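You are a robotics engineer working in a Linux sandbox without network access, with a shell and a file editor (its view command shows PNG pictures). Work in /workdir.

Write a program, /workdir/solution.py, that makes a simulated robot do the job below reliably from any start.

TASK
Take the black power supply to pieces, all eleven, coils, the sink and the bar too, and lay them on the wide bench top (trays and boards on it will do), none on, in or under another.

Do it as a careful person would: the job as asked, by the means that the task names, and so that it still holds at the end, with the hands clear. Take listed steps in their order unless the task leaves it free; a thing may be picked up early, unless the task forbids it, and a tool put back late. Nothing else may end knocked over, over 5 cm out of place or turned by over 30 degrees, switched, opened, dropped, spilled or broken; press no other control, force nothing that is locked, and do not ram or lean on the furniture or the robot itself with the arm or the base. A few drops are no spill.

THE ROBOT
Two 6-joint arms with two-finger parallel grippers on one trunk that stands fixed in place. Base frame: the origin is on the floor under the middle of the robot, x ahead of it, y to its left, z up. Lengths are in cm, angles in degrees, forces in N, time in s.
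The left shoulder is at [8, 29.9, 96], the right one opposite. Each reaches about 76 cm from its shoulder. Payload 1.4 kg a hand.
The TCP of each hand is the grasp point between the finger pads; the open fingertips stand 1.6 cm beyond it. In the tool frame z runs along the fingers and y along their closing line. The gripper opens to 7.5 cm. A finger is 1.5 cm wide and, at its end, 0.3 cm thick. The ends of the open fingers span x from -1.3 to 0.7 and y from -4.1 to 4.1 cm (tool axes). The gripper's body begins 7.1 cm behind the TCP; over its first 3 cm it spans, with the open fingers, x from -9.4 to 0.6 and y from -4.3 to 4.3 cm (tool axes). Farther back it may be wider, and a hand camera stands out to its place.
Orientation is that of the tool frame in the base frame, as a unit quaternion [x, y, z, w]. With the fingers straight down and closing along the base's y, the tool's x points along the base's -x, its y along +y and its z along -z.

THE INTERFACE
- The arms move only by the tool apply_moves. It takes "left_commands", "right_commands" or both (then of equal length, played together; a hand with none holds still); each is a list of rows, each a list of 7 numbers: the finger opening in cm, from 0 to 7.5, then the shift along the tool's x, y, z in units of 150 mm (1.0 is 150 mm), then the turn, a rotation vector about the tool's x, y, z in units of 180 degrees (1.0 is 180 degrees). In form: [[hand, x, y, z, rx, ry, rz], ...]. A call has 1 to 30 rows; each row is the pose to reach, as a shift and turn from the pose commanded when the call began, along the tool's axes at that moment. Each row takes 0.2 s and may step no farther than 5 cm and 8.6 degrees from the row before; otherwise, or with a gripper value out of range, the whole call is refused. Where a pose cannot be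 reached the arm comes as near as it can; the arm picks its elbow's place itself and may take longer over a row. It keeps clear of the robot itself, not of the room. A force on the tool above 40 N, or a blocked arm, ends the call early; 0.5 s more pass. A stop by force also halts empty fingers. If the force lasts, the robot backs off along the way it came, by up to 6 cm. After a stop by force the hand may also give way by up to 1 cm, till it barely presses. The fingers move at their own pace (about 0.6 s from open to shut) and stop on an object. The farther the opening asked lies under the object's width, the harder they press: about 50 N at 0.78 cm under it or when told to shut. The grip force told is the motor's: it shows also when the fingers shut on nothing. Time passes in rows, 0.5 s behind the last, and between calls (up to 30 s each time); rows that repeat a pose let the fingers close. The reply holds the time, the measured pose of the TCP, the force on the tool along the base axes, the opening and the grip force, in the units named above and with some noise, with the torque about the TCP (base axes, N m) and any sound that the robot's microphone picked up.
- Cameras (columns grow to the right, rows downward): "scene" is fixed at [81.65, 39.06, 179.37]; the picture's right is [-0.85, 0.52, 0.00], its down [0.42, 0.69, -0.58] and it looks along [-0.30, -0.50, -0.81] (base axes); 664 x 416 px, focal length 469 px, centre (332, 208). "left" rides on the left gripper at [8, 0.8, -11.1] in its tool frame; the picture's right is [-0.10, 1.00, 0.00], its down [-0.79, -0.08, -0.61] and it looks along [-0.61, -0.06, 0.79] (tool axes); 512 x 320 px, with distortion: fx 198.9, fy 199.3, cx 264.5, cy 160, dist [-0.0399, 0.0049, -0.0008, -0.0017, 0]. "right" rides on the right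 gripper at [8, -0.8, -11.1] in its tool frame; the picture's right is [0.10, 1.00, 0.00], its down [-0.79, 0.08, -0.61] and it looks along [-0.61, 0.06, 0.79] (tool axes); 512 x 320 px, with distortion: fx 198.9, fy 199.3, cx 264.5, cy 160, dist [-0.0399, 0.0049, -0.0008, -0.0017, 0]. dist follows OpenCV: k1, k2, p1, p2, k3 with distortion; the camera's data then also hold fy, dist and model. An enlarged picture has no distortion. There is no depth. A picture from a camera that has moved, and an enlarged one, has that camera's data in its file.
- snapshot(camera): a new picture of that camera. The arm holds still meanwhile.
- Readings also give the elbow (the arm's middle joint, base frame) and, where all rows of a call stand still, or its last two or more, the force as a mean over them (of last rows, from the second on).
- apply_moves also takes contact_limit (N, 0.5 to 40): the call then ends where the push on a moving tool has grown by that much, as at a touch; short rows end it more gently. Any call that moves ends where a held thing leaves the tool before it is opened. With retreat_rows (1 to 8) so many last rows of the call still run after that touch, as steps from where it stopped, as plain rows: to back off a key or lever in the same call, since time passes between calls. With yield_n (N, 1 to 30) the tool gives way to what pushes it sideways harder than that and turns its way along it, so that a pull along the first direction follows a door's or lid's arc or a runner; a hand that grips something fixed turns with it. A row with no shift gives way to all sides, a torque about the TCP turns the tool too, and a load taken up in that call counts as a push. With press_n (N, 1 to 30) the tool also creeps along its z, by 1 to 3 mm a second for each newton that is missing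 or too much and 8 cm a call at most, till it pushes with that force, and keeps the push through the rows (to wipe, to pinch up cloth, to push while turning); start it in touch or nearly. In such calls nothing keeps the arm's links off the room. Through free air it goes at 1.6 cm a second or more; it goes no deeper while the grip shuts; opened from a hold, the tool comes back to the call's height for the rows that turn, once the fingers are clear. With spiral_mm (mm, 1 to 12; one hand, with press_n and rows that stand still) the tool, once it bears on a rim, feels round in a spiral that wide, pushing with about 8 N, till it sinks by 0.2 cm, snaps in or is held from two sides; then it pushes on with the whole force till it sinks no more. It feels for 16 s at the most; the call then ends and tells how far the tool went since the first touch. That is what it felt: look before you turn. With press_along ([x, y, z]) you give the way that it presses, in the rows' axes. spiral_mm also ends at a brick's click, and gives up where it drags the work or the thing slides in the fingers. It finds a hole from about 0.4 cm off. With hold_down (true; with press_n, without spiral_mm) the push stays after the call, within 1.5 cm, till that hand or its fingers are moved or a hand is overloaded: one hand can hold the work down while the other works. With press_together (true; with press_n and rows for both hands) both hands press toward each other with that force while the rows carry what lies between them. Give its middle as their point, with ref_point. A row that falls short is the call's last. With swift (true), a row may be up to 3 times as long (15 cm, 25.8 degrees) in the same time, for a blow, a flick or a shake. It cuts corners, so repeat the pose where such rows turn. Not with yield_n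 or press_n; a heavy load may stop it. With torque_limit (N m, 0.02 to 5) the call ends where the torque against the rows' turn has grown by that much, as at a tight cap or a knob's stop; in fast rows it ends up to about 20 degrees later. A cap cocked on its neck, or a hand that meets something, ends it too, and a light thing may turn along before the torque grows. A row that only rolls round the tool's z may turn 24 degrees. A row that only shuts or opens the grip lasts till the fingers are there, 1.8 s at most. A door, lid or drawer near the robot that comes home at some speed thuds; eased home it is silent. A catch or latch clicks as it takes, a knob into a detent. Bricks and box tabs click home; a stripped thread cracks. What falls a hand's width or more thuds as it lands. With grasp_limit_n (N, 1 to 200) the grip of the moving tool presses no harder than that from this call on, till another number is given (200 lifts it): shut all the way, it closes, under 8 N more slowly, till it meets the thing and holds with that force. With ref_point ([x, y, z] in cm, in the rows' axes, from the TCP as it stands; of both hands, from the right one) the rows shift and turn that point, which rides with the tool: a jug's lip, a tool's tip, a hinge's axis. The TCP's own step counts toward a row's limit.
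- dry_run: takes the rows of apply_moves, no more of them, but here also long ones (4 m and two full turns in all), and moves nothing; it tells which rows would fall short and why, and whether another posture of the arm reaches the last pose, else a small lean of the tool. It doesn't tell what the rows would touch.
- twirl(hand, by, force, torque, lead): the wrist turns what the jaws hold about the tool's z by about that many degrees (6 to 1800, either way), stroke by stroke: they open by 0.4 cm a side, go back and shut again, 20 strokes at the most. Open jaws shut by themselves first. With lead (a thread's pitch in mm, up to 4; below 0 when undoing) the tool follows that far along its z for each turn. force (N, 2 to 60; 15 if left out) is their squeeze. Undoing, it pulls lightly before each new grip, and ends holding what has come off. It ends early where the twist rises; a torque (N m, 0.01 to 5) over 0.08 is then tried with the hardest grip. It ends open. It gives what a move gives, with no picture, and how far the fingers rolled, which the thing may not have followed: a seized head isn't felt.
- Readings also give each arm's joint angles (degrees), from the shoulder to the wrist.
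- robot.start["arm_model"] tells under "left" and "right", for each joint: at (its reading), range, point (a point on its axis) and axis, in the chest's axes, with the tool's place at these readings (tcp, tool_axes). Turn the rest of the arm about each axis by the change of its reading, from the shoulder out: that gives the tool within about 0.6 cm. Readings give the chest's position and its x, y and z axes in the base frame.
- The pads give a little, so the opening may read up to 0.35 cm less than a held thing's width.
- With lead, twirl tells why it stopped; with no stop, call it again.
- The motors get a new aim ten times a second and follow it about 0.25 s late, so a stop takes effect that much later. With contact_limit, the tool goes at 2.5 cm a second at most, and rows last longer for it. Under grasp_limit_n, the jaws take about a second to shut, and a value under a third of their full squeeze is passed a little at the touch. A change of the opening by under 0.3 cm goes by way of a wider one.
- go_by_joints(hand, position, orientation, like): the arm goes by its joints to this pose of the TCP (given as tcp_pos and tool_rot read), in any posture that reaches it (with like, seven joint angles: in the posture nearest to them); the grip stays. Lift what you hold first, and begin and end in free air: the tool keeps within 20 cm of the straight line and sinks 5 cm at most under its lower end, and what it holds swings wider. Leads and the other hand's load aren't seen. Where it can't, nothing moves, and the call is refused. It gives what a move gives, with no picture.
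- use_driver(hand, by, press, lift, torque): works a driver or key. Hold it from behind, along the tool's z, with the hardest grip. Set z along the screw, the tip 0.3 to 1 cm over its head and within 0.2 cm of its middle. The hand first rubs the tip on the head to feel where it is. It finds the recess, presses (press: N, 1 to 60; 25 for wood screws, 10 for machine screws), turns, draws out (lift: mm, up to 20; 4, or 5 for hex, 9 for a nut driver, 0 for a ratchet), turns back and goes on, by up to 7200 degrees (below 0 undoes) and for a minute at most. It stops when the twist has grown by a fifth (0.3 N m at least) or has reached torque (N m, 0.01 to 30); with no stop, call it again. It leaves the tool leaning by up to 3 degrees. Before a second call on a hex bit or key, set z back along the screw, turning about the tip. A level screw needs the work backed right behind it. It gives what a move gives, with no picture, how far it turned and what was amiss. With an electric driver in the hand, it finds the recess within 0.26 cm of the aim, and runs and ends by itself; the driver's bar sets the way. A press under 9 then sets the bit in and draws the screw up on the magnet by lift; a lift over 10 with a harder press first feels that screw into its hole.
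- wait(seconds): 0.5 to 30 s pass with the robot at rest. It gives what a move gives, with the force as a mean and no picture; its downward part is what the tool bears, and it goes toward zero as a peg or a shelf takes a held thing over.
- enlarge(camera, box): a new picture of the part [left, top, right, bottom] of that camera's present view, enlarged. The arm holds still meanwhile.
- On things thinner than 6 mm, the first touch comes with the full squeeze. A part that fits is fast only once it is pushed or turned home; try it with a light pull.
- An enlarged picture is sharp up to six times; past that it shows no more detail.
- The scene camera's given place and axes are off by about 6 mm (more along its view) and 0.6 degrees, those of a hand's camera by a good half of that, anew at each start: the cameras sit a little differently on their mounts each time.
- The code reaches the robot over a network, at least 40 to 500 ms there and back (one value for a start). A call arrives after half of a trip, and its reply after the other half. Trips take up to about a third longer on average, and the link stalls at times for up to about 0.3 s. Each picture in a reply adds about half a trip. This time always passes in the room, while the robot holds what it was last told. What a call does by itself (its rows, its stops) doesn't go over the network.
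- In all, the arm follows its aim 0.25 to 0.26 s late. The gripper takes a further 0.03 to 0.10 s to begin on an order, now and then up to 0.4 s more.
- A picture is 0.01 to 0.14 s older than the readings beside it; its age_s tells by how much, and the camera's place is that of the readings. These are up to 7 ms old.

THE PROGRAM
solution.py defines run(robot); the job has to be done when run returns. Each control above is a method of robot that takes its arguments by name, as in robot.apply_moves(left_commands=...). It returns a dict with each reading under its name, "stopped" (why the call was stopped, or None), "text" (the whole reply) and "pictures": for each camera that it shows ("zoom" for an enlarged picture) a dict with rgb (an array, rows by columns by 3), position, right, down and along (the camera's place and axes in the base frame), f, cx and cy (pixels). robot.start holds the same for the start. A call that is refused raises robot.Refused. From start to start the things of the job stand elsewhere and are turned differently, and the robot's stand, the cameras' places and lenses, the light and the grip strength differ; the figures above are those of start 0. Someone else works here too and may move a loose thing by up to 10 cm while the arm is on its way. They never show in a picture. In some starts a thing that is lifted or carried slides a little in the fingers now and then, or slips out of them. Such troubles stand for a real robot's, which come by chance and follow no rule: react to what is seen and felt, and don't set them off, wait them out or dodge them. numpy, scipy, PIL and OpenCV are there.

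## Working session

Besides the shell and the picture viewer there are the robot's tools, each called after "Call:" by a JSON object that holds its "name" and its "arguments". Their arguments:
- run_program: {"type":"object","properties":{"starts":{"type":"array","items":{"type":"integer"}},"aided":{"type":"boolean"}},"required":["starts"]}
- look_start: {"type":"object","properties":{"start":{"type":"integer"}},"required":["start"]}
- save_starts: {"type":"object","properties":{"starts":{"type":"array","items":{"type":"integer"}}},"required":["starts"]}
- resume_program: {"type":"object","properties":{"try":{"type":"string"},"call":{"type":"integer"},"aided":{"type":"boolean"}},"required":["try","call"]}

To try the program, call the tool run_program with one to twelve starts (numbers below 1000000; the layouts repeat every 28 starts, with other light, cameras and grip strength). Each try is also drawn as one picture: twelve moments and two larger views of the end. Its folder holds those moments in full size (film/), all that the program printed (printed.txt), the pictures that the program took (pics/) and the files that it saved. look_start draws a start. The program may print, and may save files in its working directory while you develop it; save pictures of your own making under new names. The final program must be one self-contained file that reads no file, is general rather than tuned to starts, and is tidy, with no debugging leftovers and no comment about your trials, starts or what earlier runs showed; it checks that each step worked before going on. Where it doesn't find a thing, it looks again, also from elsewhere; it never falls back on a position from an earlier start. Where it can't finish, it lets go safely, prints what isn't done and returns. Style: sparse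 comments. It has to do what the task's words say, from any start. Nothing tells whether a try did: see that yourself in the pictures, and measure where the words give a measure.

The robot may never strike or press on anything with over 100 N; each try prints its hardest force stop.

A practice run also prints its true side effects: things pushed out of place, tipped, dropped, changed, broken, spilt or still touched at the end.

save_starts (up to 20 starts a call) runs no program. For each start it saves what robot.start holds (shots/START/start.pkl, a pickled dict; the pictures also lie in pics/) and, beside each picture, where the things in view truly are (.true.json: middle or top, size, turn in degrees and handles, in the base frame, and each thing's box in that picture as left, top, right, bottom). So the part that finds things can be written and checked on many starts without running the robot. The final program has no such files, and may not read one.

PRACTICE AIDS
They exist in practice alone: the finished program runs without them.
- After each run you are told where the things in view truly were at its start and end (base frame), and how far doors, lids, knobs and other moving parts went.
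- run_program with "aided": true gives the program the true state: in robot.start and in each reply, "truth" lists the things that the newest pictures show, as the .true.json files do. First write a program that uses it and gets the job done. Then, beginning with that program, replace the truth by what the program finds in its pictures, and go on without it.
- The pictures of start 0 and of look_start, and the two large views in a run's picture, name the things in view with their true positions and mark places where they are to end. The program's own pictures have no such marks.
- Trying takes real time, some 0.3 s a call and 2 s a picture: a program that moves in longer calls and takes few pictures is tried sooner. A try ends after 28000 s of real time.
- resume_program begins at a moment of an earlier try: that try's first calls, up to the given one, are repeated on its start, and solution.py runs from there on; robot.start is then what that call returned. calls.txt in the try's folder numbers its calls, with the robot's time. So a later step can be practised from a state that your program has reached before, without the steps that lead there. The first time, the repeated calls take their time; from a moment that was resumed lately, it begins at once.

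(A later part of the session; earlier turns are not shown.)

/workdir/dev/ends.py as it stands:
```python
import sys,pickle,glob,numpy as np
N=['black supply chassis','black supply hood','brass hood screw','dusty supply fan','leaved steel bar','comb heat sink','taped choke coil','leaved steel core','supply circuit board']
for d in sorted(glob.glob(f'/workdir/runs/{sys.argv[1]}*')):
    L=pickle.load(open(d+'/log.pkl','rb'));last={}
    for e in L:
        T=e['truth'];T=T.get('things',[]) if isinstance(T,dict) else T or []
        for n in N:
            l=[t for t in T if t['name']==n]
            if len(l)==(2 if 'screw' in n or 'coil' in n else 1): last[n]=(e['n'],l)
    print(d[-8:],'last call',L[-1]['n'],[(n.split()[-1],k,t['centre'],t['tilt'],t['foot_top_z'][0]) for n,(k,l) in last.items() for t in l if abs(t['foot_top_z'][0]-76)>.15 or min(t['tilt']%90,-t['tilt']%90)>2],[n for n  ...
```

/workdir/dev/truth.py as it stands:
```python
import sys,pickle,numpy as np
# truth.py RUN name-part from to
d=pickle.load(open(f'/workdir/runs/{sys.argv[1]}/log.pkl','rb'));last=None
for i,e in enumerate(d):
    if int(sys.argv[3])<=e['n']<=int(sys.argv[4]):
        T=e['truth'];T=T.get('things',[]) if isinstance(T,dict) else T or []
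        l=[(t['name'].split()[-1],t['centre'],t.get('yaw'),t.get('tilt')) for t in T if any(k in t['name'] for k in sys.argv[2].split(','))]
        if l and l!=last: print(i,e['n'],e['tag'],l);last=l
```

Call:
{"name": "run_program", "arguments": {"starts": [236,237,238,239,240,241,242,243,244,245,246,247], "aided": true}}

```text
start 236: the program ran to its end; ended at 859 s after 497 calls; force stops 0; side effects: none; picture: runs/036_start236/film.png
truly, at the start (base frame, cm): wide bench top top [55.0, -2.0, 76.0], turned -90.0 degrees; black supply chassis middle [49.9, 18.1, 80.1], turned -29.0 degrees; supply circuit board middle [50.9, 19.8, 78.7], turned -29.0 degrees; dusty supply fan middle [44.6, 14.7, 80.2], turned -29.0 degrees; black supply hood middle [49.9, 18.1, 81.4], turned -29.0 degrees; brass hood screw middle [48.6, 25.9, 84.9], turned -29.0 degrees; brass hood screw middle [51.3, 10.2, 84.9], turned -29.0 degrees
truly, at the end (base frame, cm): wide bench top top [55.0, -2.0, 76.0], turned -90.0 degrees; black supply chassis middle [43.3, 4.3, 80.1], turned -95.0 degrees; supply circuit board middle [41.0, 21.9, 77.9], turned -96.0 degrees; leaved steel core middle [51.2, 41.8, 78.5], turned -38.0 degrees; black supply hood middle [46.2, -52.2, 81.1], turned -179.0 degrees; brass hood screw middle [41.7, 55.8, 77.1], turned -169.0 degrees; dust brush middle [65.0, 33.0, 76.8], turned -86.0 degrees; choke core middle [66.5, -34.2, 77.8], turned -70.0 degrees; copper coil middle [66.5, -32.9, 77.8], turned -70.0 degrees; copper coil middle [65.2, -26.0, 77.8], turned -125.0 degrees
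truly, parts that move: scrap scale tare button slides from 0 (shut) to 2 (open) mm: -0 at the start, -0 to -0 on the way, -0 at the end; supply rocker switch turns from -11 (shut) to 11 (open) degrees: -11 at the start, -11 to -11 on the way, -11 at the end; supply fan wheel turns from 0 (shut) to 360 (open) degrees: 0 at the start, 0 to 0 on the way, 0 at the end
rise 33.0 [ 0.5  -0.44 -0.18]
[483 829] pull 2.5694832659779934 0.2295745198762802 [  1.2   0.3 -10.2] 3.55
[484 831] >> heard: pop
[484 831] pull 0.5054559743508662 3.496747980226587 [ 1.2 -0.1 -2. ] 3.55
[488 842] lay board [41.   22.   78.98] turn [0. 0. 0.]
[490 848] down [ 0.07 -0.07  0.53] [-2.5  1.2  7.9] 3.55
[494 853] register board 2.06 [-0.15  0.    0.  ]
Done.
[497 859] end wall 1207

start 237: the program ran to its end; ended at 745 s after 489 calls; force stops 0; side effects: none; picture: runs/036_start237/film.png
truly, at the start (base frame, cm): wide bench top top [55.0, -2.0, 76.0], turned -90.0 degrees; black supply chassis middle [46.1, 5.3, 80.1], turned -69.0 degrees; dusty supply fan middle [39.9, 6.2, 80.2], turned -69.0 degrees; black supply hood middle [46.1, 5.3, 81.4], turned -69.0 degrees; brass hood screw middle [50.2, 12.2, 84.9], turned -69.0 degrees; brass hood screw middle [42.1, -1.5, 84.9], turned -69.0 degrees; choke core middle [65.6, -24.7, 77.8], turned -125.0 degrees; copper coil middle [65.2, -26.0, 77.8], turned -125.0 degrees; copper coil middle [66.6, -23.9, 77.8], turned -125.0 degrees; pliers middle [70.4, -12.8, 76.8], turned -15.0 degrees; steel yoke middle [68.1, -26.5, 77.8], turned -125.0 degrees
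truly, at the end (base frame, cm): wide bench top top [55.0, -2.0, 76.0], turned -90.0 degrees; black supply chassis middle [43.1, 6.6, 80.1], turned -95.0 degrees; supply circuit board middle [45.5, 20.7, 77.9], turned 175.0 degrees; comb heat sink middle [40.6, 56.3, 78.4], turned -26.0 degrees; dusty supply fan middle [53.6, 47.9, 80.0], turned -16.0 degrees; leaved steel core middle [44.0, 44.0, 78.5], turned -29.0 degrees; taped choke coil middle [52.0, 41.5, 77.8], turned -26.0 degrees; black supply hood middle [47.3, -54.5, 81.1], turned -176.0 degrees; brass hood screw middle [44.0, 55.6, 76.6], turned 167.0 degrees; brass hood screw middle [49.3, 54.8, 77.1], turned -176.0 degrees; choke core middle [66.5, -34.2, 77.8], turned -70.0 degrees; dust brush middle [65.0, 33.0, 76.8], turned -86.0 degrees; copper coil middle [66.5, -32.9, 77.8], turned -70.0 degrees; copper coil middle [65.2, -26.0, 77.8], turned -125.0 degrees; copper coil middle [67.3, -35.2, 77.8], turned -70.0 degrees; choke core middle [65.6, -24.7, 77.8], turned -125.0 degrees
truly, parts that move: scrap scale tare button slides from 0 (shut) to 2 (open) mm: -0 at the start, -0 to -0 on the way, -0 at the end; supply rocker switch turns from -11 (shut) to 11 (open) degrees: -11 at the start, -11 to -11 on the way, -11 at the end; supply fan wheel turns from 0 (shut) to 360 (open) degrees: 0 at the start, 0 to 0 on the way, 0 at the end
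se 3.9 [ 0.02 -0.17  0.04]
[468 705] sight l score 0.45 share 0.60 surprise 47.0 [ 0.65 -0.57 -0.32]
[476 716] >> heard: pop
[476 716] pull 0.9898737080313964 1.8001244746788672 [-0.1  0.5 -2.2] 3.57
[480 727] lay board [45.   21.   78.96] turn [  0.  -0. -90.]
[482 734] down [-0.06 -0.02 -0.04] [-0.6  0.1  2. ] 3.57
[486 739] register board 2.83 [-0.15  0.15  0.  ]
Done.
[489 745] end wall 1042

start 238: the program ran to its end; ended at 767 s after 445 calls; force stops 0; side effects: none; picture: runs/036_start238/film.png
truly, at the start (base frame, cm): wide bench top top [55.0, -7.0, 76.0], turned -90.0 degrees; black supply chassis middle [46.4, -1.6, 80.1], turned -89.0 degrees; dusty supply fan middle [40.8, 1.3, 80.2], turned -89.0 degrees; black supply hood middle [46.4, -1.6, 81.4], turned -89.0 degrees; brass hood screw middle [52.5, 3.5, 84.9], turned -89.0 degrees; brass hood screw middle [40.2, -6.7, 84.9], turned -89.0 degrees
truly, at the end (base frame, cm): wide bench top top [55.0, -7.0, 76.0], turned -90.0 degrees; black supply chassis middle [44.6, -0.9, 80.1], turned -97.0 degrees; dusty supply fan middle [39.5, 2.8, 80.2], turned -97.0 degrees; black supply hood middle [44.6, -0.9, 81.4], turned -97.0 degrees; brass hood screw middle [55.4, 48.2, 77.1], turned 72.0 degrees; brass hood screw middle [37.5, 3.8, 77.1], turned 93.0 degrees; thumb screw middle [69.2, 10.0, 84.9], turned -90.0 degrees; supply hood middle [75.0, 5.0, 80.4], turned -90.0 degrees; dust brush middle [65.0, 28.0, 76.8], turned -86.0 degrees; dead supply board middle [74.5, 5.0, 79.2], turned -90.0 degrees; pliers middle [70.4, -17.8, 76.8], turned -15.0 degrees; dead power supply middle [74.5, 5.0, 80.1], turned -90.0 degrees; sponge middle [74.0, 17.0, 77.6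]; copper coil middle [65.2, -31.0, 77.8], turned -125.0 degrees; choke core middle [66.5, -39.2, 77.8], turned -70.0 degrees; choke core middle [65.6, -29.7, 77.8], turned -125.0 degrees
truly, parts that move: scrap scale tare button slides from 0 (shut) to 2 (open) mm: -0 at the start, -0 to -0 on the way, -0 at the end; supply fan wheel turns from 0 (shut) to 360 (open) degrees: 0 at the start, 0 to 0 on the way, 0 at the end
65] [ 0.09  0.09 -0.99]
[438 759] sight l score 0.84 share 0.77 surprise 0.5 [0.04 0.04 0.04]
[441 763] sight l score 0.84 share 0.67 surprise 0.7 [ 0.01 -0.    0.02]
[444 766] sight l score 0.92 share 0.62 surprise 2.3 [-0.   -0.   -0.04]
[445 766] seek near screw left [39.32  4.1  76.7 ] 4 0.78 [39.31  4.1  76.59] [-0.05  0.03 -1.  ]
[445 766] TROUBLE put off near screw
[445 766] end wall 1042

start 239: the program ran to its end; ended at 821 s after 464 calls; force stops 0; side effects: none; picture: runs/036_start239/film.png
truly, at the start (base frame, cm): wide bench top top [60.0, -7.0, 76.0], turned -90.0 degrees; black supply chassis middle [48.3, -0.8, 80.1], turned -83.0 degrees; dusty supply fan middle [42.4, 1.5, 80.2], turned -83.0 degrees; black supply hood middle [48.3, -0.8, 81.4], turned -83.0 degrees; brass hood screw middle [53.8, 4.9, 84.9], turned -83.0 degrees; brass hood screw middle [42.7, -6.5, 84.9], turned -83.0 degrees
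truly, at the end (base frame, cm): wide bench top top [60.0, -7.0, 76.0], turned -90.0 degrees; black supply chassis middle [46.7, 1.0, 80.1], turned -93.0 degrees; supply circuit board middle [56.9, 18.0, 77.9], turned -75.0 degrees; comb heat sink middle [47.3, 20.7, 78.4], turned -53.0 degrees; dusty supply fan middle [55.5, 43.5, 80.0], turned -16.0 degrees; leaved steel core middle [46.5, 32.7, 77.1], turned 55.0 degrees; taped choke coil middle [52.4, 37.1, 77.8], turned -26.0 degrees; leaved steel bar middle [58.2, 34.8, 76.6], turned -16.0 degrees; black supply hood middle [51.2, -52.5, 81.1], turned -86.0 degrees; brass hood screw middle [56.5, 49.2, 77.1], turned -24.0 degrees; brass hood screw middle [51.2, 49.4, 77.1], turned 35.0 degrees
truly, parts that move: scrap scale tare button slides from 0 (shut) to 2 (open) mm: -0 at the start, -0 to -0 on the way, -0 at the end; supply rocker switch turns from -11 (shut) to 11 (open) degrees: -11 at the start, -11 to -11 on the way, -11 at the end; supply fan wheel turns from 0 (shut) to 360 (open) degrees: 0 at the start, 0 to 0 on the way, 0 at the end
81 [-0.4 -0.4 -8.4] 3.54
[450 790] pull 3.6943952447802815 0.30298370148190656 [  0.6   0.  -11.5] 3.54
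[451 792] >> heard: pop
[451 792] pull 1.3031323846166885 3.9009302309624587 [-0.8  1.  -1.9] 3.54
[455 803] lay board [57.   18.   79.07] turn [-0. -0. 20.]
[457 809] down [-0.12 -0.02 -0.03] [ 0.3 -0.8  3. ] 3.54
[461 814] register board 2.25 [ 0.   -0.15  0.  ]
Done.
[464 821] end wall 1068

start 240: the program ran to its end; ended at 908 s after 502 calls; force stops 1, the hardest at 40 N; side effects: none; picture: runs/036_start240/film.png
truly, at the start (base frame, cm): wide bench top top [50.0, -12.0, 76.0], turned -90.0 degrees; black supply chassis middle [42.8, -2.7, 80.1], turned -26.0 degrees; dusty supply fan middle [37.7, -6.3, 80.2], turned -26.0 degrees; black supply hood middle [42.8, -2.7, 81.4], turned -26.0 degrees; brass hood screw middle [41.0, 5.1, 84.9], turned -26.0 degrees; brass hood screw middle [44.6, -10.4, 84.9], turned -26.0 degrees; thumb screw middle [64.2, 5.0, 84.9], turned -90.0 degrees; choke core middle [60.5, -34.7, 77.8], turned -125.0 degrees; copper coil middle [60.2, -36.0, 77.8], turned -125.0 degrees; pliers middle [65.4, -22.8, 76.8], turned -15.0 degrees; copper coil middle [61.6, -33.9, 77.8], turned -125.0 degrees; dust brush middle [60.0, 23.0, 76.8], turned -86.0 degrees; steel yoke middle [63.1, -36.5, 77.8], turned -125.0 degrees
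truly, at the end (base frame, cm): wide bench top top [50.0, -12.0, 76.0], turned -90.0 degrees; black supply chassis middle [40.8, 0.5, 80.1], turned -95.0 degrees; supply circuit board middle [41.4, 17.7, 77.9], turned -46.0 degrees; leaved steel core middle [53.2, 39.6, 78.5], turned -59.0 degrees; taped choke coil middle [52.5, 29.1, 77.2], turned 112.0 degrees; taped choke coil middle [38.7, 37.6, 77.8], turned 62.0 degrees; leaved steel bar middle [49.7, 36.3, 76.6], turned -38.0 degrees; black supply hood middle [41.8, -56.8, 81.1], turned 178.0 degrees; brass hood screw middle [52.7, 43.9, 77.1], turned -8.0 degrees; copper coil middle [60.2, -36.0, 77.8], turned -125.0 degrees; choke core middle [60.5, -34.7, 77.8], turned -125.0 degrees; copper coil middle [61.6, -33.9, 77.8], turned -125.0 degrees; copper coil middle [61.5, -42.9, 77.8], turned -70.0 degrees; choke core middle [61.5, -44.2, 77.8], turned -70.0 degrees; scrap scale tare button middle [60.4, 41.0, 77.9], slid to -0.0 (shut 0.0, open 0.2); steel yoke middle [63.1, -36.5, 77.8], turned -125.0 degrees
truly, parts that move: scrap scale tare button slides from 0 (shut) to 2 (open) mm: -0 at the start, -0 to -0 on the way, -0 at the end; supply fan wheel turns from 0 (shut) to 360 (open) degrees: 0 at the start, 0 to 0 on the way, 0 at the end; supply rocker switch turns from -11 (shut) to 11 (open) degrees: -11 at the start, -11 to -11 on the way, -11 at the end
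304 [ 1.3 -1.1 -9.2] 3.54
[488 877] pull 3.6139939156773266 0.39468464579132956 [  1.9  -2.4 -12.4] 3.57
[489 879] >> heard: pop
[489 879] pull 1.0399108104388546 4.183718835391247 [-1.1  1.  -2. ] 3.57
[493 890] lay board [41.   17.   78.98] turn [ 0. -0. 50.]
[495 896] down [-0.12 -0.08  0.19] [-0.5 -0.2  4. ] 3.57
[499 901] register board 2.48 [ 0.15 -0.15  0.  ]
Done.
[502 908] end wall 1247

start 241: the program ran to its end; ended at 866 s after 510 calls; force stops 0; side effects: none; picture: runs/036_start241/film.png
truly, at the start (base frame, cm): wide bench top top [60.0, -7.0, 76.0], turned -90.0 degrees; black supply chassis middle [49.5, 3.4, 80.1], turned -95.0 degrees; dusty supply fan middle [44.3, 6.9, 80.2], turned -95.0 degrees; black supply hood middle [49.5, 3.4, 81.4], turned -95.0 degrees; brass hood screw middle [56.1, 7.8, 84.9], turned -95.0 degrees; brass hood screw middle [42.8, -1.0, 84.9], turned -95.0 degrees
truly, at the end (base frame, cm): wide bench top top [60.0, -7.0, 76.0], turned -90.0 degrees; black supply chassis middle [48.5, 4.5, 80.1], turned -92.0 degrees; supply circuit board middle [49.6, 22.6, 77.9], turned -53.0 degrees; comb heat sink middle [57.0, 28.2, 78.4], turned -74.0 degrees; dusty supply fan middle [49.1, 48.2, 80.0], turned -24.0 degrees; leaved steel core middle [47.2, 42.6, 78.5], turned -24.0 degrees; taped choke coil middle [62.9, 49.0, 77.8], turned 36.0 degrees; taped choke coil middle [58.3, 40.1, 77.8], turned -24.0 degrees; leaved steel bar middle [57.5, 48.5, 76.6], turned -64.0 degrees; black supply hood middle [52.0, -52.6, 81.1], turned -176.0 degrees; brass hood screw middle [52.1, 51.8, 77.1], turned -23.0 degrees; brass hood screw middle [44.3, 15.5, 76.7], turned 35.0 degrees
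truly, parts that move: scrap scale tare button slides from 0 (shut) to 2 (open) mm: -0 at the start, -0 to -0 on the way, -0 at the end; supply rocker switch turns from -11 (shut) to 11 (open) degrees: -11 at the start, -11 to -11 on the way, -11 at the end; supply fan wheel turns from 0 (shut) to 360 (open) degrees: 0 at the start, 0 to 0 on the way, 0 at the end; dead supply fan wheel turns from 0 (shut) to 360 (open) degrees: 0 at the start, 0 to 0 on the way, 0 at the end
se 28.6 [ 0.5  -0.49 -0.21]
[496 834] pull 2.5557224053680727 0.23012078201838904 [ 1.3 -0.3 -8.9] 3.57
[497 836] >> heard: pop
[497 836] pull 1.0641853153569087 2.9233217259247652 [ 3.7 -2.2 -2.3] 3.57
[501 848] lay board [50.   23.   78.97] turn [ 0.  0. 40.]
[503 854] down [-0.13  0.03 -0.01] [-0.1 -0.9  1.7] 3.57
[507 859] register board 2.26 [-0.15 -0.15  0.  ]
Done.
[510 865] end wall 1166

start 242: the program ran to its end; ended at 1233 s after 693 calls; force stops 0; side effects: none; picture: runs/036_start242/film.png
truly, at the start (base frame, cm): wide bench top top [65.0, 3.0, 76.0], turned -90.0 degrees; black supply chassis middle [53.8, 22.9, 80.1], turned -72.0 degrees; dusty supply fan middle [47.7, 24.0, 80.2], turned -72.0 degrees; black supply hood middle [53.8, 22.9, 81.4], turned -72.0 degrees; brass hood screw middle [58.2, 29.5, 84.9], turned -72.0 degrees; brass hood screw middle [49.5, 16.2, 84.9], turned -72.0 degrees
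truly, at the end (base frame, cm): wide bench top top [65.0, 3.0, 76.0], turned -90.0 degrees; black supply chassis middle [52.7, 15.8, 80.1], turned -96.0 degrees; supply circuit board middle [49.1, -3.4, 77.9], turned -89.0 degrees; comb heat sink middle [52.9, 37.3, 78.4], turned -18.0 degrees; dusty supply fan middle [62.0, 35.9, 77.2], turned -155.0 degrees; leaved steel core middle [55.6, -37.6, 77.1], turned 122.0 degrees; taped choke coil middle [48.8, 31.6, 77.8], turned -58.0 degrees; taped choke coil middle [55.6, 28.7, 77.8], turned -98.0 degrees; black supply hood middle [56.2, 51.1, 81.1], turned -97.0 degrees; brass hood screw middle [52.3, 63.9, 77.1], turned -32.0 degrees; brass hood screw middle [48.5, 61.6, 76.7], turned -162.0 degrees
truly, parts that move: supply rocker switch turns from -11 (shut) to 11 (open) degrees: -11 at the start, -11 to -11 on the way, -11 at the end; scrap scale tare button slides from 0 (shut) to 2 (open) mm: -0 at the start, -0 to -0 on the way, -0 at the end; supply fan wheel turns from 0 (shut) to 360 (open) degrees: 0 at the start, 0 to 0 on the way, 0 at the end
close [-0.01  1.   -0.1 ] up [-0.   0.1  1. ] 3.4 4.8
[674 1197] sight l score 0.29 share 0.64 surprise 3.4 [ 0.22 -0.04 -0.07]
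[683 1210] free [0. 0. 0.] 1.4150429388311778 [ 0.1  0.  -1.4] 3.54
[684 1213] lay board [50. -3. 80.] turn [  5.65 -11.56   0.57]
[686 1219] down [ 0.09 -0.16  0.5 ] [ 0.8 -0.8  3. ] 3.54
[690 1225] register board 2.33 [-0.6  -0.15  0.  ]
Done.
[693 1233] end wall 1642

start 243: the program ran to its end; ended at 698 s after 385 calls; force stops 0; side effects: none; picture: runs/036_start243/film.png
truly, at the start (base frame, cm): wide bench top top [50.0, -2.0, 76.0], turned -90.0 degrees; black supply chassis middle [44.3, 13.4, 80.1], turned -129.0 degrees; dusty supply fan middle [41.9, 19.2, 80.2], turned -129.0 degrees; black supply hood middle [44.3, 13.4, 81.4], turned -129.0 degrees; brass hood screw middle [52.3, 13.4, 84.9], turned -129.0 degrees; brass hood screw middle [36.3, 13.4, 84.9], turned -129.0 degrees; dust brush middle [60.0, 33.0, 76.8], turned -86.0 degrees; thumb screw middle [64.2, 15.0, 84.9], turned -90.0 degrees; pliers middle [65.4, -12.8, 76.8], turned -15.0 degrees; choke core middle [60.6, -24.7, 77.8], turned -125.0 degrees; sponge middle [69.0, 22.0, 77.6]; scrap scale tare button middle [60.4, 51.0, 77.9], slid to -0.0 (shut 0.0, open 0.2)
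truly, at the end (base frame, cm): wide bench top top [50.0, -2.0, 76.0], turned -90.0 degrees; black supply chassis middle [41.3, 1.7, 80.1], turned -94.0 degrees; supply circuit board middle [43.3, 1.5, 78.7], turned -94.0 degrees; dusty supply fan middle [48.3, 56.3, 80.0], turned -25.0 degrees; leaved steel core middle [37.3, -2.3, 78.8], turned -94.0 degrees; taped choke coil middle [37.5, -1.1, 79.3], turned -96.0 degrees; taped choke coil middle [37.3, -3.6, 79.4], turned -95.0 degrees; black supply hood middle [43.0, -54.8, 81.1], turned -175.0 degrees; brass hood screw middle [43.2, 52.2, 77.1], turned -158.0 degrees; brass hood screw middle [38.5, 51.9, 77.1], turned -164.0 degrees; choke core middle [60.6, -24.7, 77.8], turned -125.0 degrees; copper coil middle [60.2, -26.0, 77.8], turned -125.0 degrees; copper coil middle [61.6, -23.9, 77.8], turned -125.0 degrees; pliers middle [65.4, -12.8, 76.8], turned -15.0 degrees; copper coil middle [61.5, -32.9, 77.8], turned -70.0 degrees; choke core middle [61.5, -34.2, 77.8], turned -70.0 degrees
truly, parts that move: scrap scale tare button slides from 0 (shut) to 2 (open) mm: -0 at the start, -0 to -0 on the way, -0 at the end; supply rocker switch turns from -11 (shut) to 11 (open) degrees: -11 at the start, -11 to -11 on the way, -11 at the end; supply fan wheel turns from 0 (shut) to 360 (open) degrees: 0 at the start, 0 to 0 on the way, 0 at the end

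pair -0.11 -0.37
[373 657] seek coils left [34.   -2.37 79.  ] 13 -0.11 [39.47 -3.44 77.91] [-0.03 -0.01  1.  ]
pair -0.53 -0.55
[379 678] seek coils left [ 34.   -17.96  79.  ] 13 -0.53 [36.77 -5.51 79.36] [-0.02 -1.    0.01]
pair 0.11 -0.13
[385 697] seek coils left [ 46.04 -17.96  79.  ] 13 0.11 [ 58.49 -23.8   78.05] [ 0.86 -0.45  0.22]
[385 697] TROUBLE put off coils
[385 697] end wall 943

start 244: the program ran to its end; ended at 1216 s after 699 calls; force stops 0; side effects: none; picture: runs/036_start244/film.png
truly, at the start (base frame, cm): wide bench top top [60.0, -12.0, 76.0], turned -90.0 degrees; black supply chassis middle [50.1, 8.0, 80.1], turned -88.0 degrees; dusty supply fan middle [44.5, 10.8, 80.2], turned -88.0 degrees; black supply hood middle [50.1, 8.0, 81.4], turned -88.0 degrees; brass hood screw middle [56.1, 13.2, 84.9], turned -88.0 degrees; brass hood screw middle [44.1, 2.7, 84.9], turned -88.0 degrees
truly, at the end (base frame, cm): wide bench top top [60.0, -12.0, 76.0], turned -90.0 degrees; black supply chassis middle [48.9, 6.4, 80.1], turned -96.0 degrees; supply circuit board middle [50.9, 6.2, 78.7], turned -96.0 degrees; comb heat sink middle [60.8, 35.5, 78.4], turned -77.0 degrees; dusty supply fan middle [48.6, 45.9, 80.0], turned -37.0 degrees; leaved steel core middle [44.9, 2.6, 78.8], turned -96.0 degrees; taped choke coil middle [62.5, 28.6, 77.8], turned 58.0 degrees; taped choke coil middle [46.2, 13.2, 78.0], turned -6.0 degrees; leaved steel bar middle [56.9, 40.8, 76.6], turned -120.0 degrees; black supply hood middle [52.4, -53.0, 81.1], turned -177.0 degrees; brass hood screw middle [60.9, 48.3, 77.1], turned -77.0 degrees; thumb screw middle [74.2, 5.0, 84.9], turned -90.0 degrees; dust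 brush middle [70.0, 23.0, 76.8], turned -86.0 degrees; sponge middle [79.5, 12.6, 77.6]; supply hood middle [80.0, 0.0, 80.4], turned -90.0 degrees; dead supply board middle [79.5, 0.0, 79.2], turned -90.0 degrees
truly, parts that move: scrap scale tare button slides from 0 (shut) to 2 (open) mm: -0 at the start, -0 to -0 on the way, -0 at the end; supply rocker switch turns from -11 (shut) to 11 (open) degrees: -11 at the start, -11 to -11 on the way, -11 at the end; dead supply fan wheel turns from 0 (shut) to 360 (open) degrees: 0 at the start, 0 to 0 on the way, 0 at the end
surprise 6.4 [-0.03 -0.13  0.16]
[692 1200] sight l score 0.56 share 0.61 surprise 6.5 [ 0.25 -0.15 -0.01]
[693 1200] seek coils left [47.41 16.2  79.  ] 13 2.30 [46.94 12.58 77.76] [ 0.93  0.37 -0.05]
[695 1212] sight l score 0.61 share 0.51 surprise 3.7 [ 0.   -0.01 -0.12]
[698 1215] sight l score 0.49 share 0.49 surprise 1.7 [-0.02  0.08  0.08]
[700 1215] TROUBLE time
[700 1215] end wall 1700

start 245: the program ran to its end; ended at 814 s after 456 calls; force stops 0; side effects: none; picture: runs/036_start245/film.png
truly, at the start (base frame, cm): wide bench top top [60.0, -7.0, 76.0], turned -90.0 degrees; black supply chassis middle [56.0, 15.0, 80.1], turned -103.0 degrees; supply circuit board middle [57.9, 14.5, 78.7], turned -103.0 degrees; dusty supply fan middle [51.3, 19.2, 80.2], turned -103.0 degrees; black supply hood middle [56.0, 15.0, 81.4], turned -103.0 degrees; brass hood screw middle [63.1, 18.5, 84.9], turned -103.0 degrees; brass hood screw middle [48.8, 11.5, 84.9], turned -103.0 degrees; dust brush middle [70.0, 28.0, 76.8], turned -86.0 degrees
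truly, at the end (base frame, cm): wide bench top top [60.0, -7.0, 76.0], turned -90.0 degrees; black supply chassis middle [48.6, 3.9, 80.1], turned -97.0 degrees; supply circuit board middle [49.9, 19.6, 77.9], turned 162.0 degrees; dusty supply fan middle [46.3, 35.7, 80.0], turned -42.0 degrees; leaved steel core middle [58.3, 42.4, 78.5], turned -28.0 degrees; leaved steel bar middle [55.3, 35.4, 76.6], turned -35.0 degrees; black supply hood middle [50.8, -52.6, 81.1], turned -178.0 degrees; brass hood screw middle [53.5, 51.0, 77.1], turned -44.0 degrees
truly, parts that move: supply rocker switch turns from -11 (shut) to 11 (open) degrees: -11 at the start, -11 to -11 on the way, -11 at the end; supply fan wheel turns from 0 (shut) to 360 (open) degrees: 0 at the start, 0 to 0 on the way, 0 at the end; dead supply fan wheel turns from 0 (shut) to 360 (open) degrees: 0 at the start, 0 to 0 on the way, 0 at the end; scrap scale tare button slides from 0 (shut) to 2 (open) mm: -0 at the start, -0 to -0 on the way, -0 at the end
rise 46.1 [ 0.69 -0.43 -0.15]
[442 780] >> heard: pop
[442 780] pull 1.6682919937048268 1.149643436971175 [ 0.1 -0.9 -3.5] 3.56
[443 782] pull 1.6576463335836706 2.3778034081949215 [ 0.3  0.3 -2.4] 3.56
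[447 794] lay board [49.   20.   79.06] turn [  -0.   -0. -100.]
[449 801] down [-0.01 -0.02 -0.17] [0.7 0.7 0.8] 3.56
[453 807] register board 2.79 [0.   0.45 0.  ]
Done.
[456 814] end wall 1049

start 246: the program ran to its end; ended at 705 s after 459 calls; force stops 0; side effects: none; picture: runs/036_start246/film.png
truly, at the start (base frame, cm): wide bench top top [65.0, -12.0, 76.0], turned -90.0 degrees; black supply chassis middle [52.6, 10.7, 80.1], turned -100.0 degrees; dusty supply fan middle [47.7, 14.6, 80.2], turned -100.0 degrees; black supply hood middle [52.6, 10.7, 81.4], turned -100.0 degrees; brass hood screw middle [59.6, 14.5, 84.9], turned -100.0 degrees; brass hood screw middle [45.6, 6.9, 84.9], turned -100.0 degrees
truly, at the end (base frame, cm): wide bench top top [65.0, -12.0, 76.0], turned -90.0 degrees; black supply chassis middle [51.2, 11.4, 80.1], turned -97.0 degrees; supply circuit board middle [51.4, 27.5, 77.9], turned -88.0 degrees; comb heat sink middle [65.9, 35.7, 78.4], turned -46.0 degrees; dusty supply fan middle [60.2, 43.1, 80.0], turned -28.0 degrees; leaved steel core middle [66.8, 29.5, 78.5], turned -80.0 degrees; taped choke coil middle [51.2, 41.1, 77.8], turned -28.0 degrees; taped choke coil middle [59.1, 35.6, 77.8], turned -28.0 degrees; black supply hood middle [57.3, -38.3, 81.1], turned 111.0 degrees; brass hood screw middle [59.6, 22.3, 76.7], turned 2.0 degrees; brass hood screw middle [53.7, 48.3, 77.1], turned 163.0 degrees
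truly, parts that move: supply rocker switch turns from -11 (shut) to 11 (open) degrees: -11 at the start, -11 to -11 on the way, -11 at the end; scrap scale tare button slides from 0 (shut) to 2 (open) mm: -0 at the start, -0 to -0 on the way, -0 at the end; supply fan wheel turns from 0 (shut) to 360 (open) degrees: 0 at the start, 0 to 0 on the way, 0 at the end
rise 32.1 [ 0.63 -0.14 -0.08]
[445 676] pull 2.5247499015194848 0.29416160998619034 [ -1.2  -0.2 -10.2] 3.58
[446 677] >> heard: pop
[446 677] pull 1.8027465899406394 2.258533927286436 [ 0.4 -0.9 -2.1] 3.58
[450 689] lay board [50.   28.   79.04] turn [-0. -0. 10.]
[452 694] down [-0.04 -0.02  0.13] [-2.1  0.3  1.8] 3.58
[456 699] register board 2.27 [ 0.3 -0.3  0. ]
Done.
[459 704] end wall 985

start 247: the program ran to its end; ended at 610 s after 382 calls; force stops 0; side effects: none; picture: runs/036_start247/film.png
truly, at the start (base frame, cm): wide bench top top [50.0, -7.0, 76.0], turned -90.0 degrees; black supply chassis middle [39.4, 6.5, 80.1], turned -53.0 degrees; supply circuit board middle [41.0, 7.7, 78.7], turned -53.0 degrees; dusty supply fan middle [33.2, 5.6, 80.2], turned -53.0 degrees; black supply hood middle [39.4, 6.5, 81.4], turned -53.0 degrees; brass hood screw middle [41.3, 14.2, 84.9], turned -53.0 degrees; brass hood screw middle [37.4, -1.2, 84.9], turned -53.0 degrees; thumb screw middle [64.2, 10.0, 84.9], turned -90.0 degrees; dust brush middle [60.0, 28.0, 76.8], turned -86.0 degrees; supply hood middle [70.0, 5.0, 80.4], turned -90.0 degrees; sponge middle [69.0, 17.0, 77.6]; dead supply board middle [69.5, 5.0, 79.2], turned -90.0 degrees
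truly, at the end (base frame, cm): wide bench top top [50.0, -7.0, 76.0], turned -90.0 degrees; black supply chassis middle [42.0, 2.8, 80.1], turned -97.0 degrees; supply circuit board middle [34.8, 20.7, 77.9], turned -88.0 degrees; dusty supply fan middle [44.1, 27.6, 80.0], turned -79.0 degrees; leaved steel core middle [48.0, 40.4, 78.5], turned -9.0 degrees; taped choke coil middle [40.8, 41.5, 77.8], turned -18.0 degrees; black supply hood middle [42.2, -53.2, 81.1], turned 161.0 degrees; brass hood screw middle [43.8, 51.4, 77.1], turned 22.0 degrees; brass hood screw middle [38.7, 51.6, 77.1], turned -180.0 degrees; copper coil middle [60.2, -31.0, 77.8], turned -125.0 degrees; choke core middle [61.5, -39.2, 77.8], turned -70.0 degrees; scrap scale tare button middle [60.4, 46.0, 77.9], slid to -0.0 (shut 0.0, open 0.2); choke core middle [60.6, -29.7, 77.8], turned -125.0 degrees; copper coil middle [61.5, -37.9, 77.8], turned -70.0 degrees; dust brush middle [60.0, 28.0, 76.8], turned -86.0 degrees; copper coil middle [62.3, -40.2, 77.8], turned -70.0 degrees
truly, parts that move: scrap scale tare button slides from 0 (shut) to 2 (open) mm: -0 at the start, -0 to -0 on the way, -0 at the end; supply rocker switch turns from -11 (shut) to 11 (open) degrees: -11 at the start, -11 to -11 on the way, -11 at the end; supply fan wheel turns from 0 (shut) to 360 (open) degrees: 0 at the start, 0 to 0 on the way, 0 at the end
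se 30.7 [ 0.57 -0.46 -0.24]
[368 582] pull 2.636671077123836 0.17809729535147767 [  1.8  -0.6 -11.3] 3.57
[369 584] >> heard: pop
[369 584] pull 0.769233891669785 3.2508217780238198 [-0.3  1.  -2.1] 3.57
[373 595] lay board [35.   21.   79.05] turn [-0.  0. 10.]
[375 600] down [-0.09  0.02  0.35] [-0.4 -1.1  7.2] 3.57
[379 604] register board 2.32 [-0.45  0.    0.  ]
Done.
[382 610] end wall 871
```

```bash
cd /workdir; python3 dev/ends.py 036; cat > dev/tale.sh <<'E'
#!/bin/bash
for s in "$@"; do echo == $s; grep -E "TROUBLE|DROP|seek|pick |push|pressed again|stopped.*(40 N|left the)|renewed True|snap" /workdir/runs/$s/printed.txt | sed -E "s/\['step.*//; s/ along .*//; s/; the commanded.*//; s/ \[[^]]*\]$//; s/^\[([0-9]+) [0-9]+\]/\1/; s/seek ([a-z ]+) (left|right) \[[^]]*\]/seek/" | cut -c1-85 | tr -s ' ' | tr '\n' '|'; echo; done
E
chmod +x dev/tale.sh; dev/tale.sh 036_start238 036_start243 036_start244 036_start242; python3 dev/truth.py 036_start238 'brass,black supply ch' 130 500 | cut -c1-200 | awk 'NR%3==1' | head -14;  python3 dev/truth.py 036_start244 'taped' 330 700 | cut -c1-200 | awk 'NR%2==1' | head -14
```

```text
start236 last call 494 [] []
start237 last call 486 [('screw', 486, [44.0, 55.6, 76.6], 90, 75.7)] []
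start238 last call 445 [('hood', 445, [44.6, -0.9, 81.4], 0, 76.3), ('fan', 445, [39.5, 2.8, 80.2], 0, 76.2), ('sink', 217, [46.0, -5.3, 79.4], 0, 77.0), ('board', 217, [46.6, -1.1, 78.7], 0, 76.8)] ['leaved steel bar', 'taped choke coil', 'leaved steel core']
start239 last call 461 [] []
start240 last call 499 [] []
start241 last call 507 [] []
start242 last call 690 [('screw', 690, [48.5, 61.6, 76.7], 90, 75.8)] []
start243 last call 385 [('core', 379, [37.3, -2.3, 78.8], 0, 76.2), ('coil', 379, [37.5, -1.1, 79.3], 0, 77.4), ('coil', 379, [37.3, -3.6, 79.4], 0, 77.5), ('board', 385, [43.3, 1.5, 78.7], 0, 76.8)] []
start244 last call 698 [('coil', 698, [46.2, 13.2, 78.0], 85, 76.2), ('core', 698, [44.9, 2.6, 78.8], 0, 76.2), ('board', 698, [50.9, 6.2, 78.7], 0, 76.8)] []
start245 last call 453 [] []
start246 last call 456 [] []
start247 last call 379 [] []
== 036_start238
165 DROP near screw|168 TROUBLE it slipped |183 seek 13 0.96 [39.28 4.3 76.62]|192 seek 13 0.70 [39.17 4.21 76.61]|201 seek 4 0.99 [39.21 4.22 76.6 ]|202 TROUBLE it cannot be got at |214 seek 4 1.07 [39.18 4.22 76.62]|214 push near screw [ -5.29 -10.75 2.27] [-4.04 -8.58 2.27]|236 seek 13 0.49 [39.4 4.01 76.62]|245 seek 4 0.77 [39.29 4.05 76.62]|246 TROUBLE it cannot be got at |258 seek 4 0.81 [39.26 4.02 76.61]|267 seek 13 0.65 [39.25 3.97 76.66]|276 seek 13 0.59 [39.18 4.02 76.62]|285 seek 4 0.79 [39.29 4.03 76.59]|286 TROUBLE it cannot be got at |298 seek 4 0.81 [39.32 4.01 76.59]|307 seek 13 0.69 [39.2 4. 76.64]|316 seek 13 0.47 [39.24 4.01 76.61]|325 seek 4 0.83 [39.24 4.03 76.61]|326 TROUBLE it cannot be got at |338 seek 4 0.77 [39.31 4.03 76.62]|347 seek 13 0.57 [39.28 4. 76.73]|356 seek 13 0.55 [39.43 3.97 76.65]|365 seek 4 0.79 [39.26 4.03 76.61]|366 TROUBLE it cannot be got at |378 seek 4 0.88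 [39.25 4.07 76.61]|387 seek 13 0.83 [39.3 4. 76.64]|396 seek 13 0.62 [39.24 3.99 76.68]|405 seek 4 0.75 [39.27 4.03 76.68]|406 TROUBLE it cannot be got at |418 seek 4 0.80 [39.35 4.06 76.57]|427 seek 13 0.89 [39.32 4.1 76.7 ]|436 seek 13 0.53 [39.33 4.11 76.65]|445 seek 4 0.78 [39.31 4.1 76.59]|445 TROUBLE put off near screw|
== 036_start243
77 DROP far screw|80 TROUBLE it slipped |95 seek 13 1.04 [49.12 6.13 85.48]|104 seek 4 1.16 [49.14 6.08 85.43]|319 DROP coils|322 TROUBLE it slipped |340 seek 13 -0.09 [37.31 -0.9 82.11]|346 seek 13 -0.25 [ 60.76 -10.46 77.15]|355 seek 13 -0.15 [36.9 1.45 82.07]|364 seek 13 -0.04 [37.15 0.73 80.73]|373 seek 13 -0.11 [39.47 -3.44 77.91]|379 seek 13 -0.53 [36.77 -5.51 79.36]|385 seek 13 0.11 [ 58.49 -23.8 78.05]|385 TROUBLE put off coils|
== 036_start244
241 DROP bar|244 TROUBLE it slipped |262 seek 13 1.22 [46.32 7.57 76.86]|271 seek 4 2.29 [46.28 7.61 76.74]|271 pick bar left -4.1 pad|346 DROP coils|349 TROUBLE it slipped |366 seek 13 1.57 [45.71 6.92 79.91]|375 seek 4 1.65 [45.61 7.12 77.84]|384 seek 13 0.70 [45.7 6.7 80.18]|393 seek 4 0.97 [45.96 6.27 80.27]|393 pick second coil left 1.0 pad|402 TROUBLE the grip missed |417 seek 4 1.64 [45.67 7.41 77.34]|426 seek 4 1.05 [45.88 6.4 79.64]|426 pick second coil left -0.3 pad|436 TROUBLE the grip missed |450 seek 4 1.69 [46.07 6.88 79.78]|459 seek 4 0.72 [44.98 6.29 82.12]|468 seek 13 0.45 [45.86 7.06 77.47]|477 seek 4 0.58 [44.9 6.48 82.07]|477 pick second coil left 0.8 pad|487 TROUBLE the grip missed |501 seek 4 1.71 [45.75 7.22 79.73]|510 seek 4 0.79 [44.79 6.34 82.05]|519 seek 13 0.43 [44.48 7.36 82.02]|528 seek 4 0.83 [44.94 6.48 82.13]|528 pick second coil left 0.6 pad|538 TROUBLE the grip missed |552 seek 4 1.72 [46.09 7.12 79.86]|561 seek 4 0.74 [44.73 6.39 82.22]|570 seek 13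 0.43 [46.01 7.33 77.5 ]|579 seek 4 0.55 [44.62 6.41 82.17]|579 pick second coil left -0.3 pad|587 TROUBLE the grip missed |601 seek 4 1.76 [46.07 6.86 80.14]|610 seek 4 0.60 [44.55 6.7 82.57]|619 seek 13 0.58 [45.84 7.36 77.8 ]|628 seek 4 0.49 [45.9 7.15 77.48]|628 pick second coil left -7.6 pad|659 seek 13 1.19 [46.48 5.3 78.73]|668 seek 4 1.42 [46.47 5.12 78.37]|668 push coils [ 2.89 -1.42 4.91] [-9.11 -1.42 4.91]|693 seek 13 2.30 [46.94 12.58 77.76]|700 TROUBLE time|
== 036_start242
176 seek 4 1.69 [48.45 61.77 76.56]|244 DROP fan|247 TROUBLE it slipped |264 seek 13 1.70 [51.7 19.3 80.25]|273 seek 4 1.93 [51.76 19.38 79.91]|273 pick fan left -10.4 pad|411 TROUBLE there is no room on the bench |431 seek 13 0.79 [52.07 12.08 79.35]|440 seek 4 0.83 [52.05 12.38 78.58]|440 pick core left 0.6 pad|452 TROUBLE there is no room on the bench |471 seek 13 0.41 [52.51 11.68 79.6 ]|480 seek 4 0.58 [52.34 11.89 79.93]|480 pick core left 0.7 pad|492 TROUBLE there is no room on the bench |510 seek 13 0.41 [51.82 12.61 78.41]|519 seek 4 0.66 [50.88 12.49 78.85]|519 pick core left -1.7 pad|531 TROUBLE there is no room on the bench |549 seek 13 0.35 [52.38 12.07 79.43]|558 seek 4 0.65 [51.31 12.35 78.64]|558 push core [ 0.82 -2.64 3.23] [12.82 -2.64 3.23]|579 seek 13 1.12 [49.07 8.18 77.6 ]|588 seek 4 1.02 [49.16 8.21 77.85]|588 pick core right -3.1 pad|644 DROP board|647 TROUBLE it slipped |663 seek 13 2.11 [55.19 9.21 78.82]|672 seek 4 2.06 [55.7 9.47 78.95]|672 pick board left 0.4 pad|
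15 176 sight [('chassis', [44.6, -0.9, 80.1], -97.0, 0), ('screw', [55.4, 48.2, 77.1], 72.0, 0), ('screw', [37.3, 4.0, 77.1], 92.0, 180)]
61 331 survey [('coil', [45.0, 3.8, 79.3], -97.0, 0), ('coil', [44.7, 1.3, 79.3], -97.0, 0)]
89 410 sight [('coil', [44.9, 8.6, 78.0], -88.0, 0), ('coil', [45.8, 5.9, 78.5], -96.0, 18)]
202 648 register [('coil', [62.5, 28.6, 77.8], 58.0, 0)]
204 655 sight [('coil', [62.5, 28.6, 77.8], 58.0, 0), ('coil', [45.9, 5.8, 78.5], -93.0, 16)]
211 667 sight [('coil', [62.5, 28.6, 77.8], 58.0, 0), ('coil', [45.9, 5.8, 78.5], -93.0, 16)]
217 686 sight [('coil', [46.2, 13.2, 78.0], -6.0, 85)]
223 695 sight [('coil', [46.2, 13.2, 78.0], -6.0, 85)]
```

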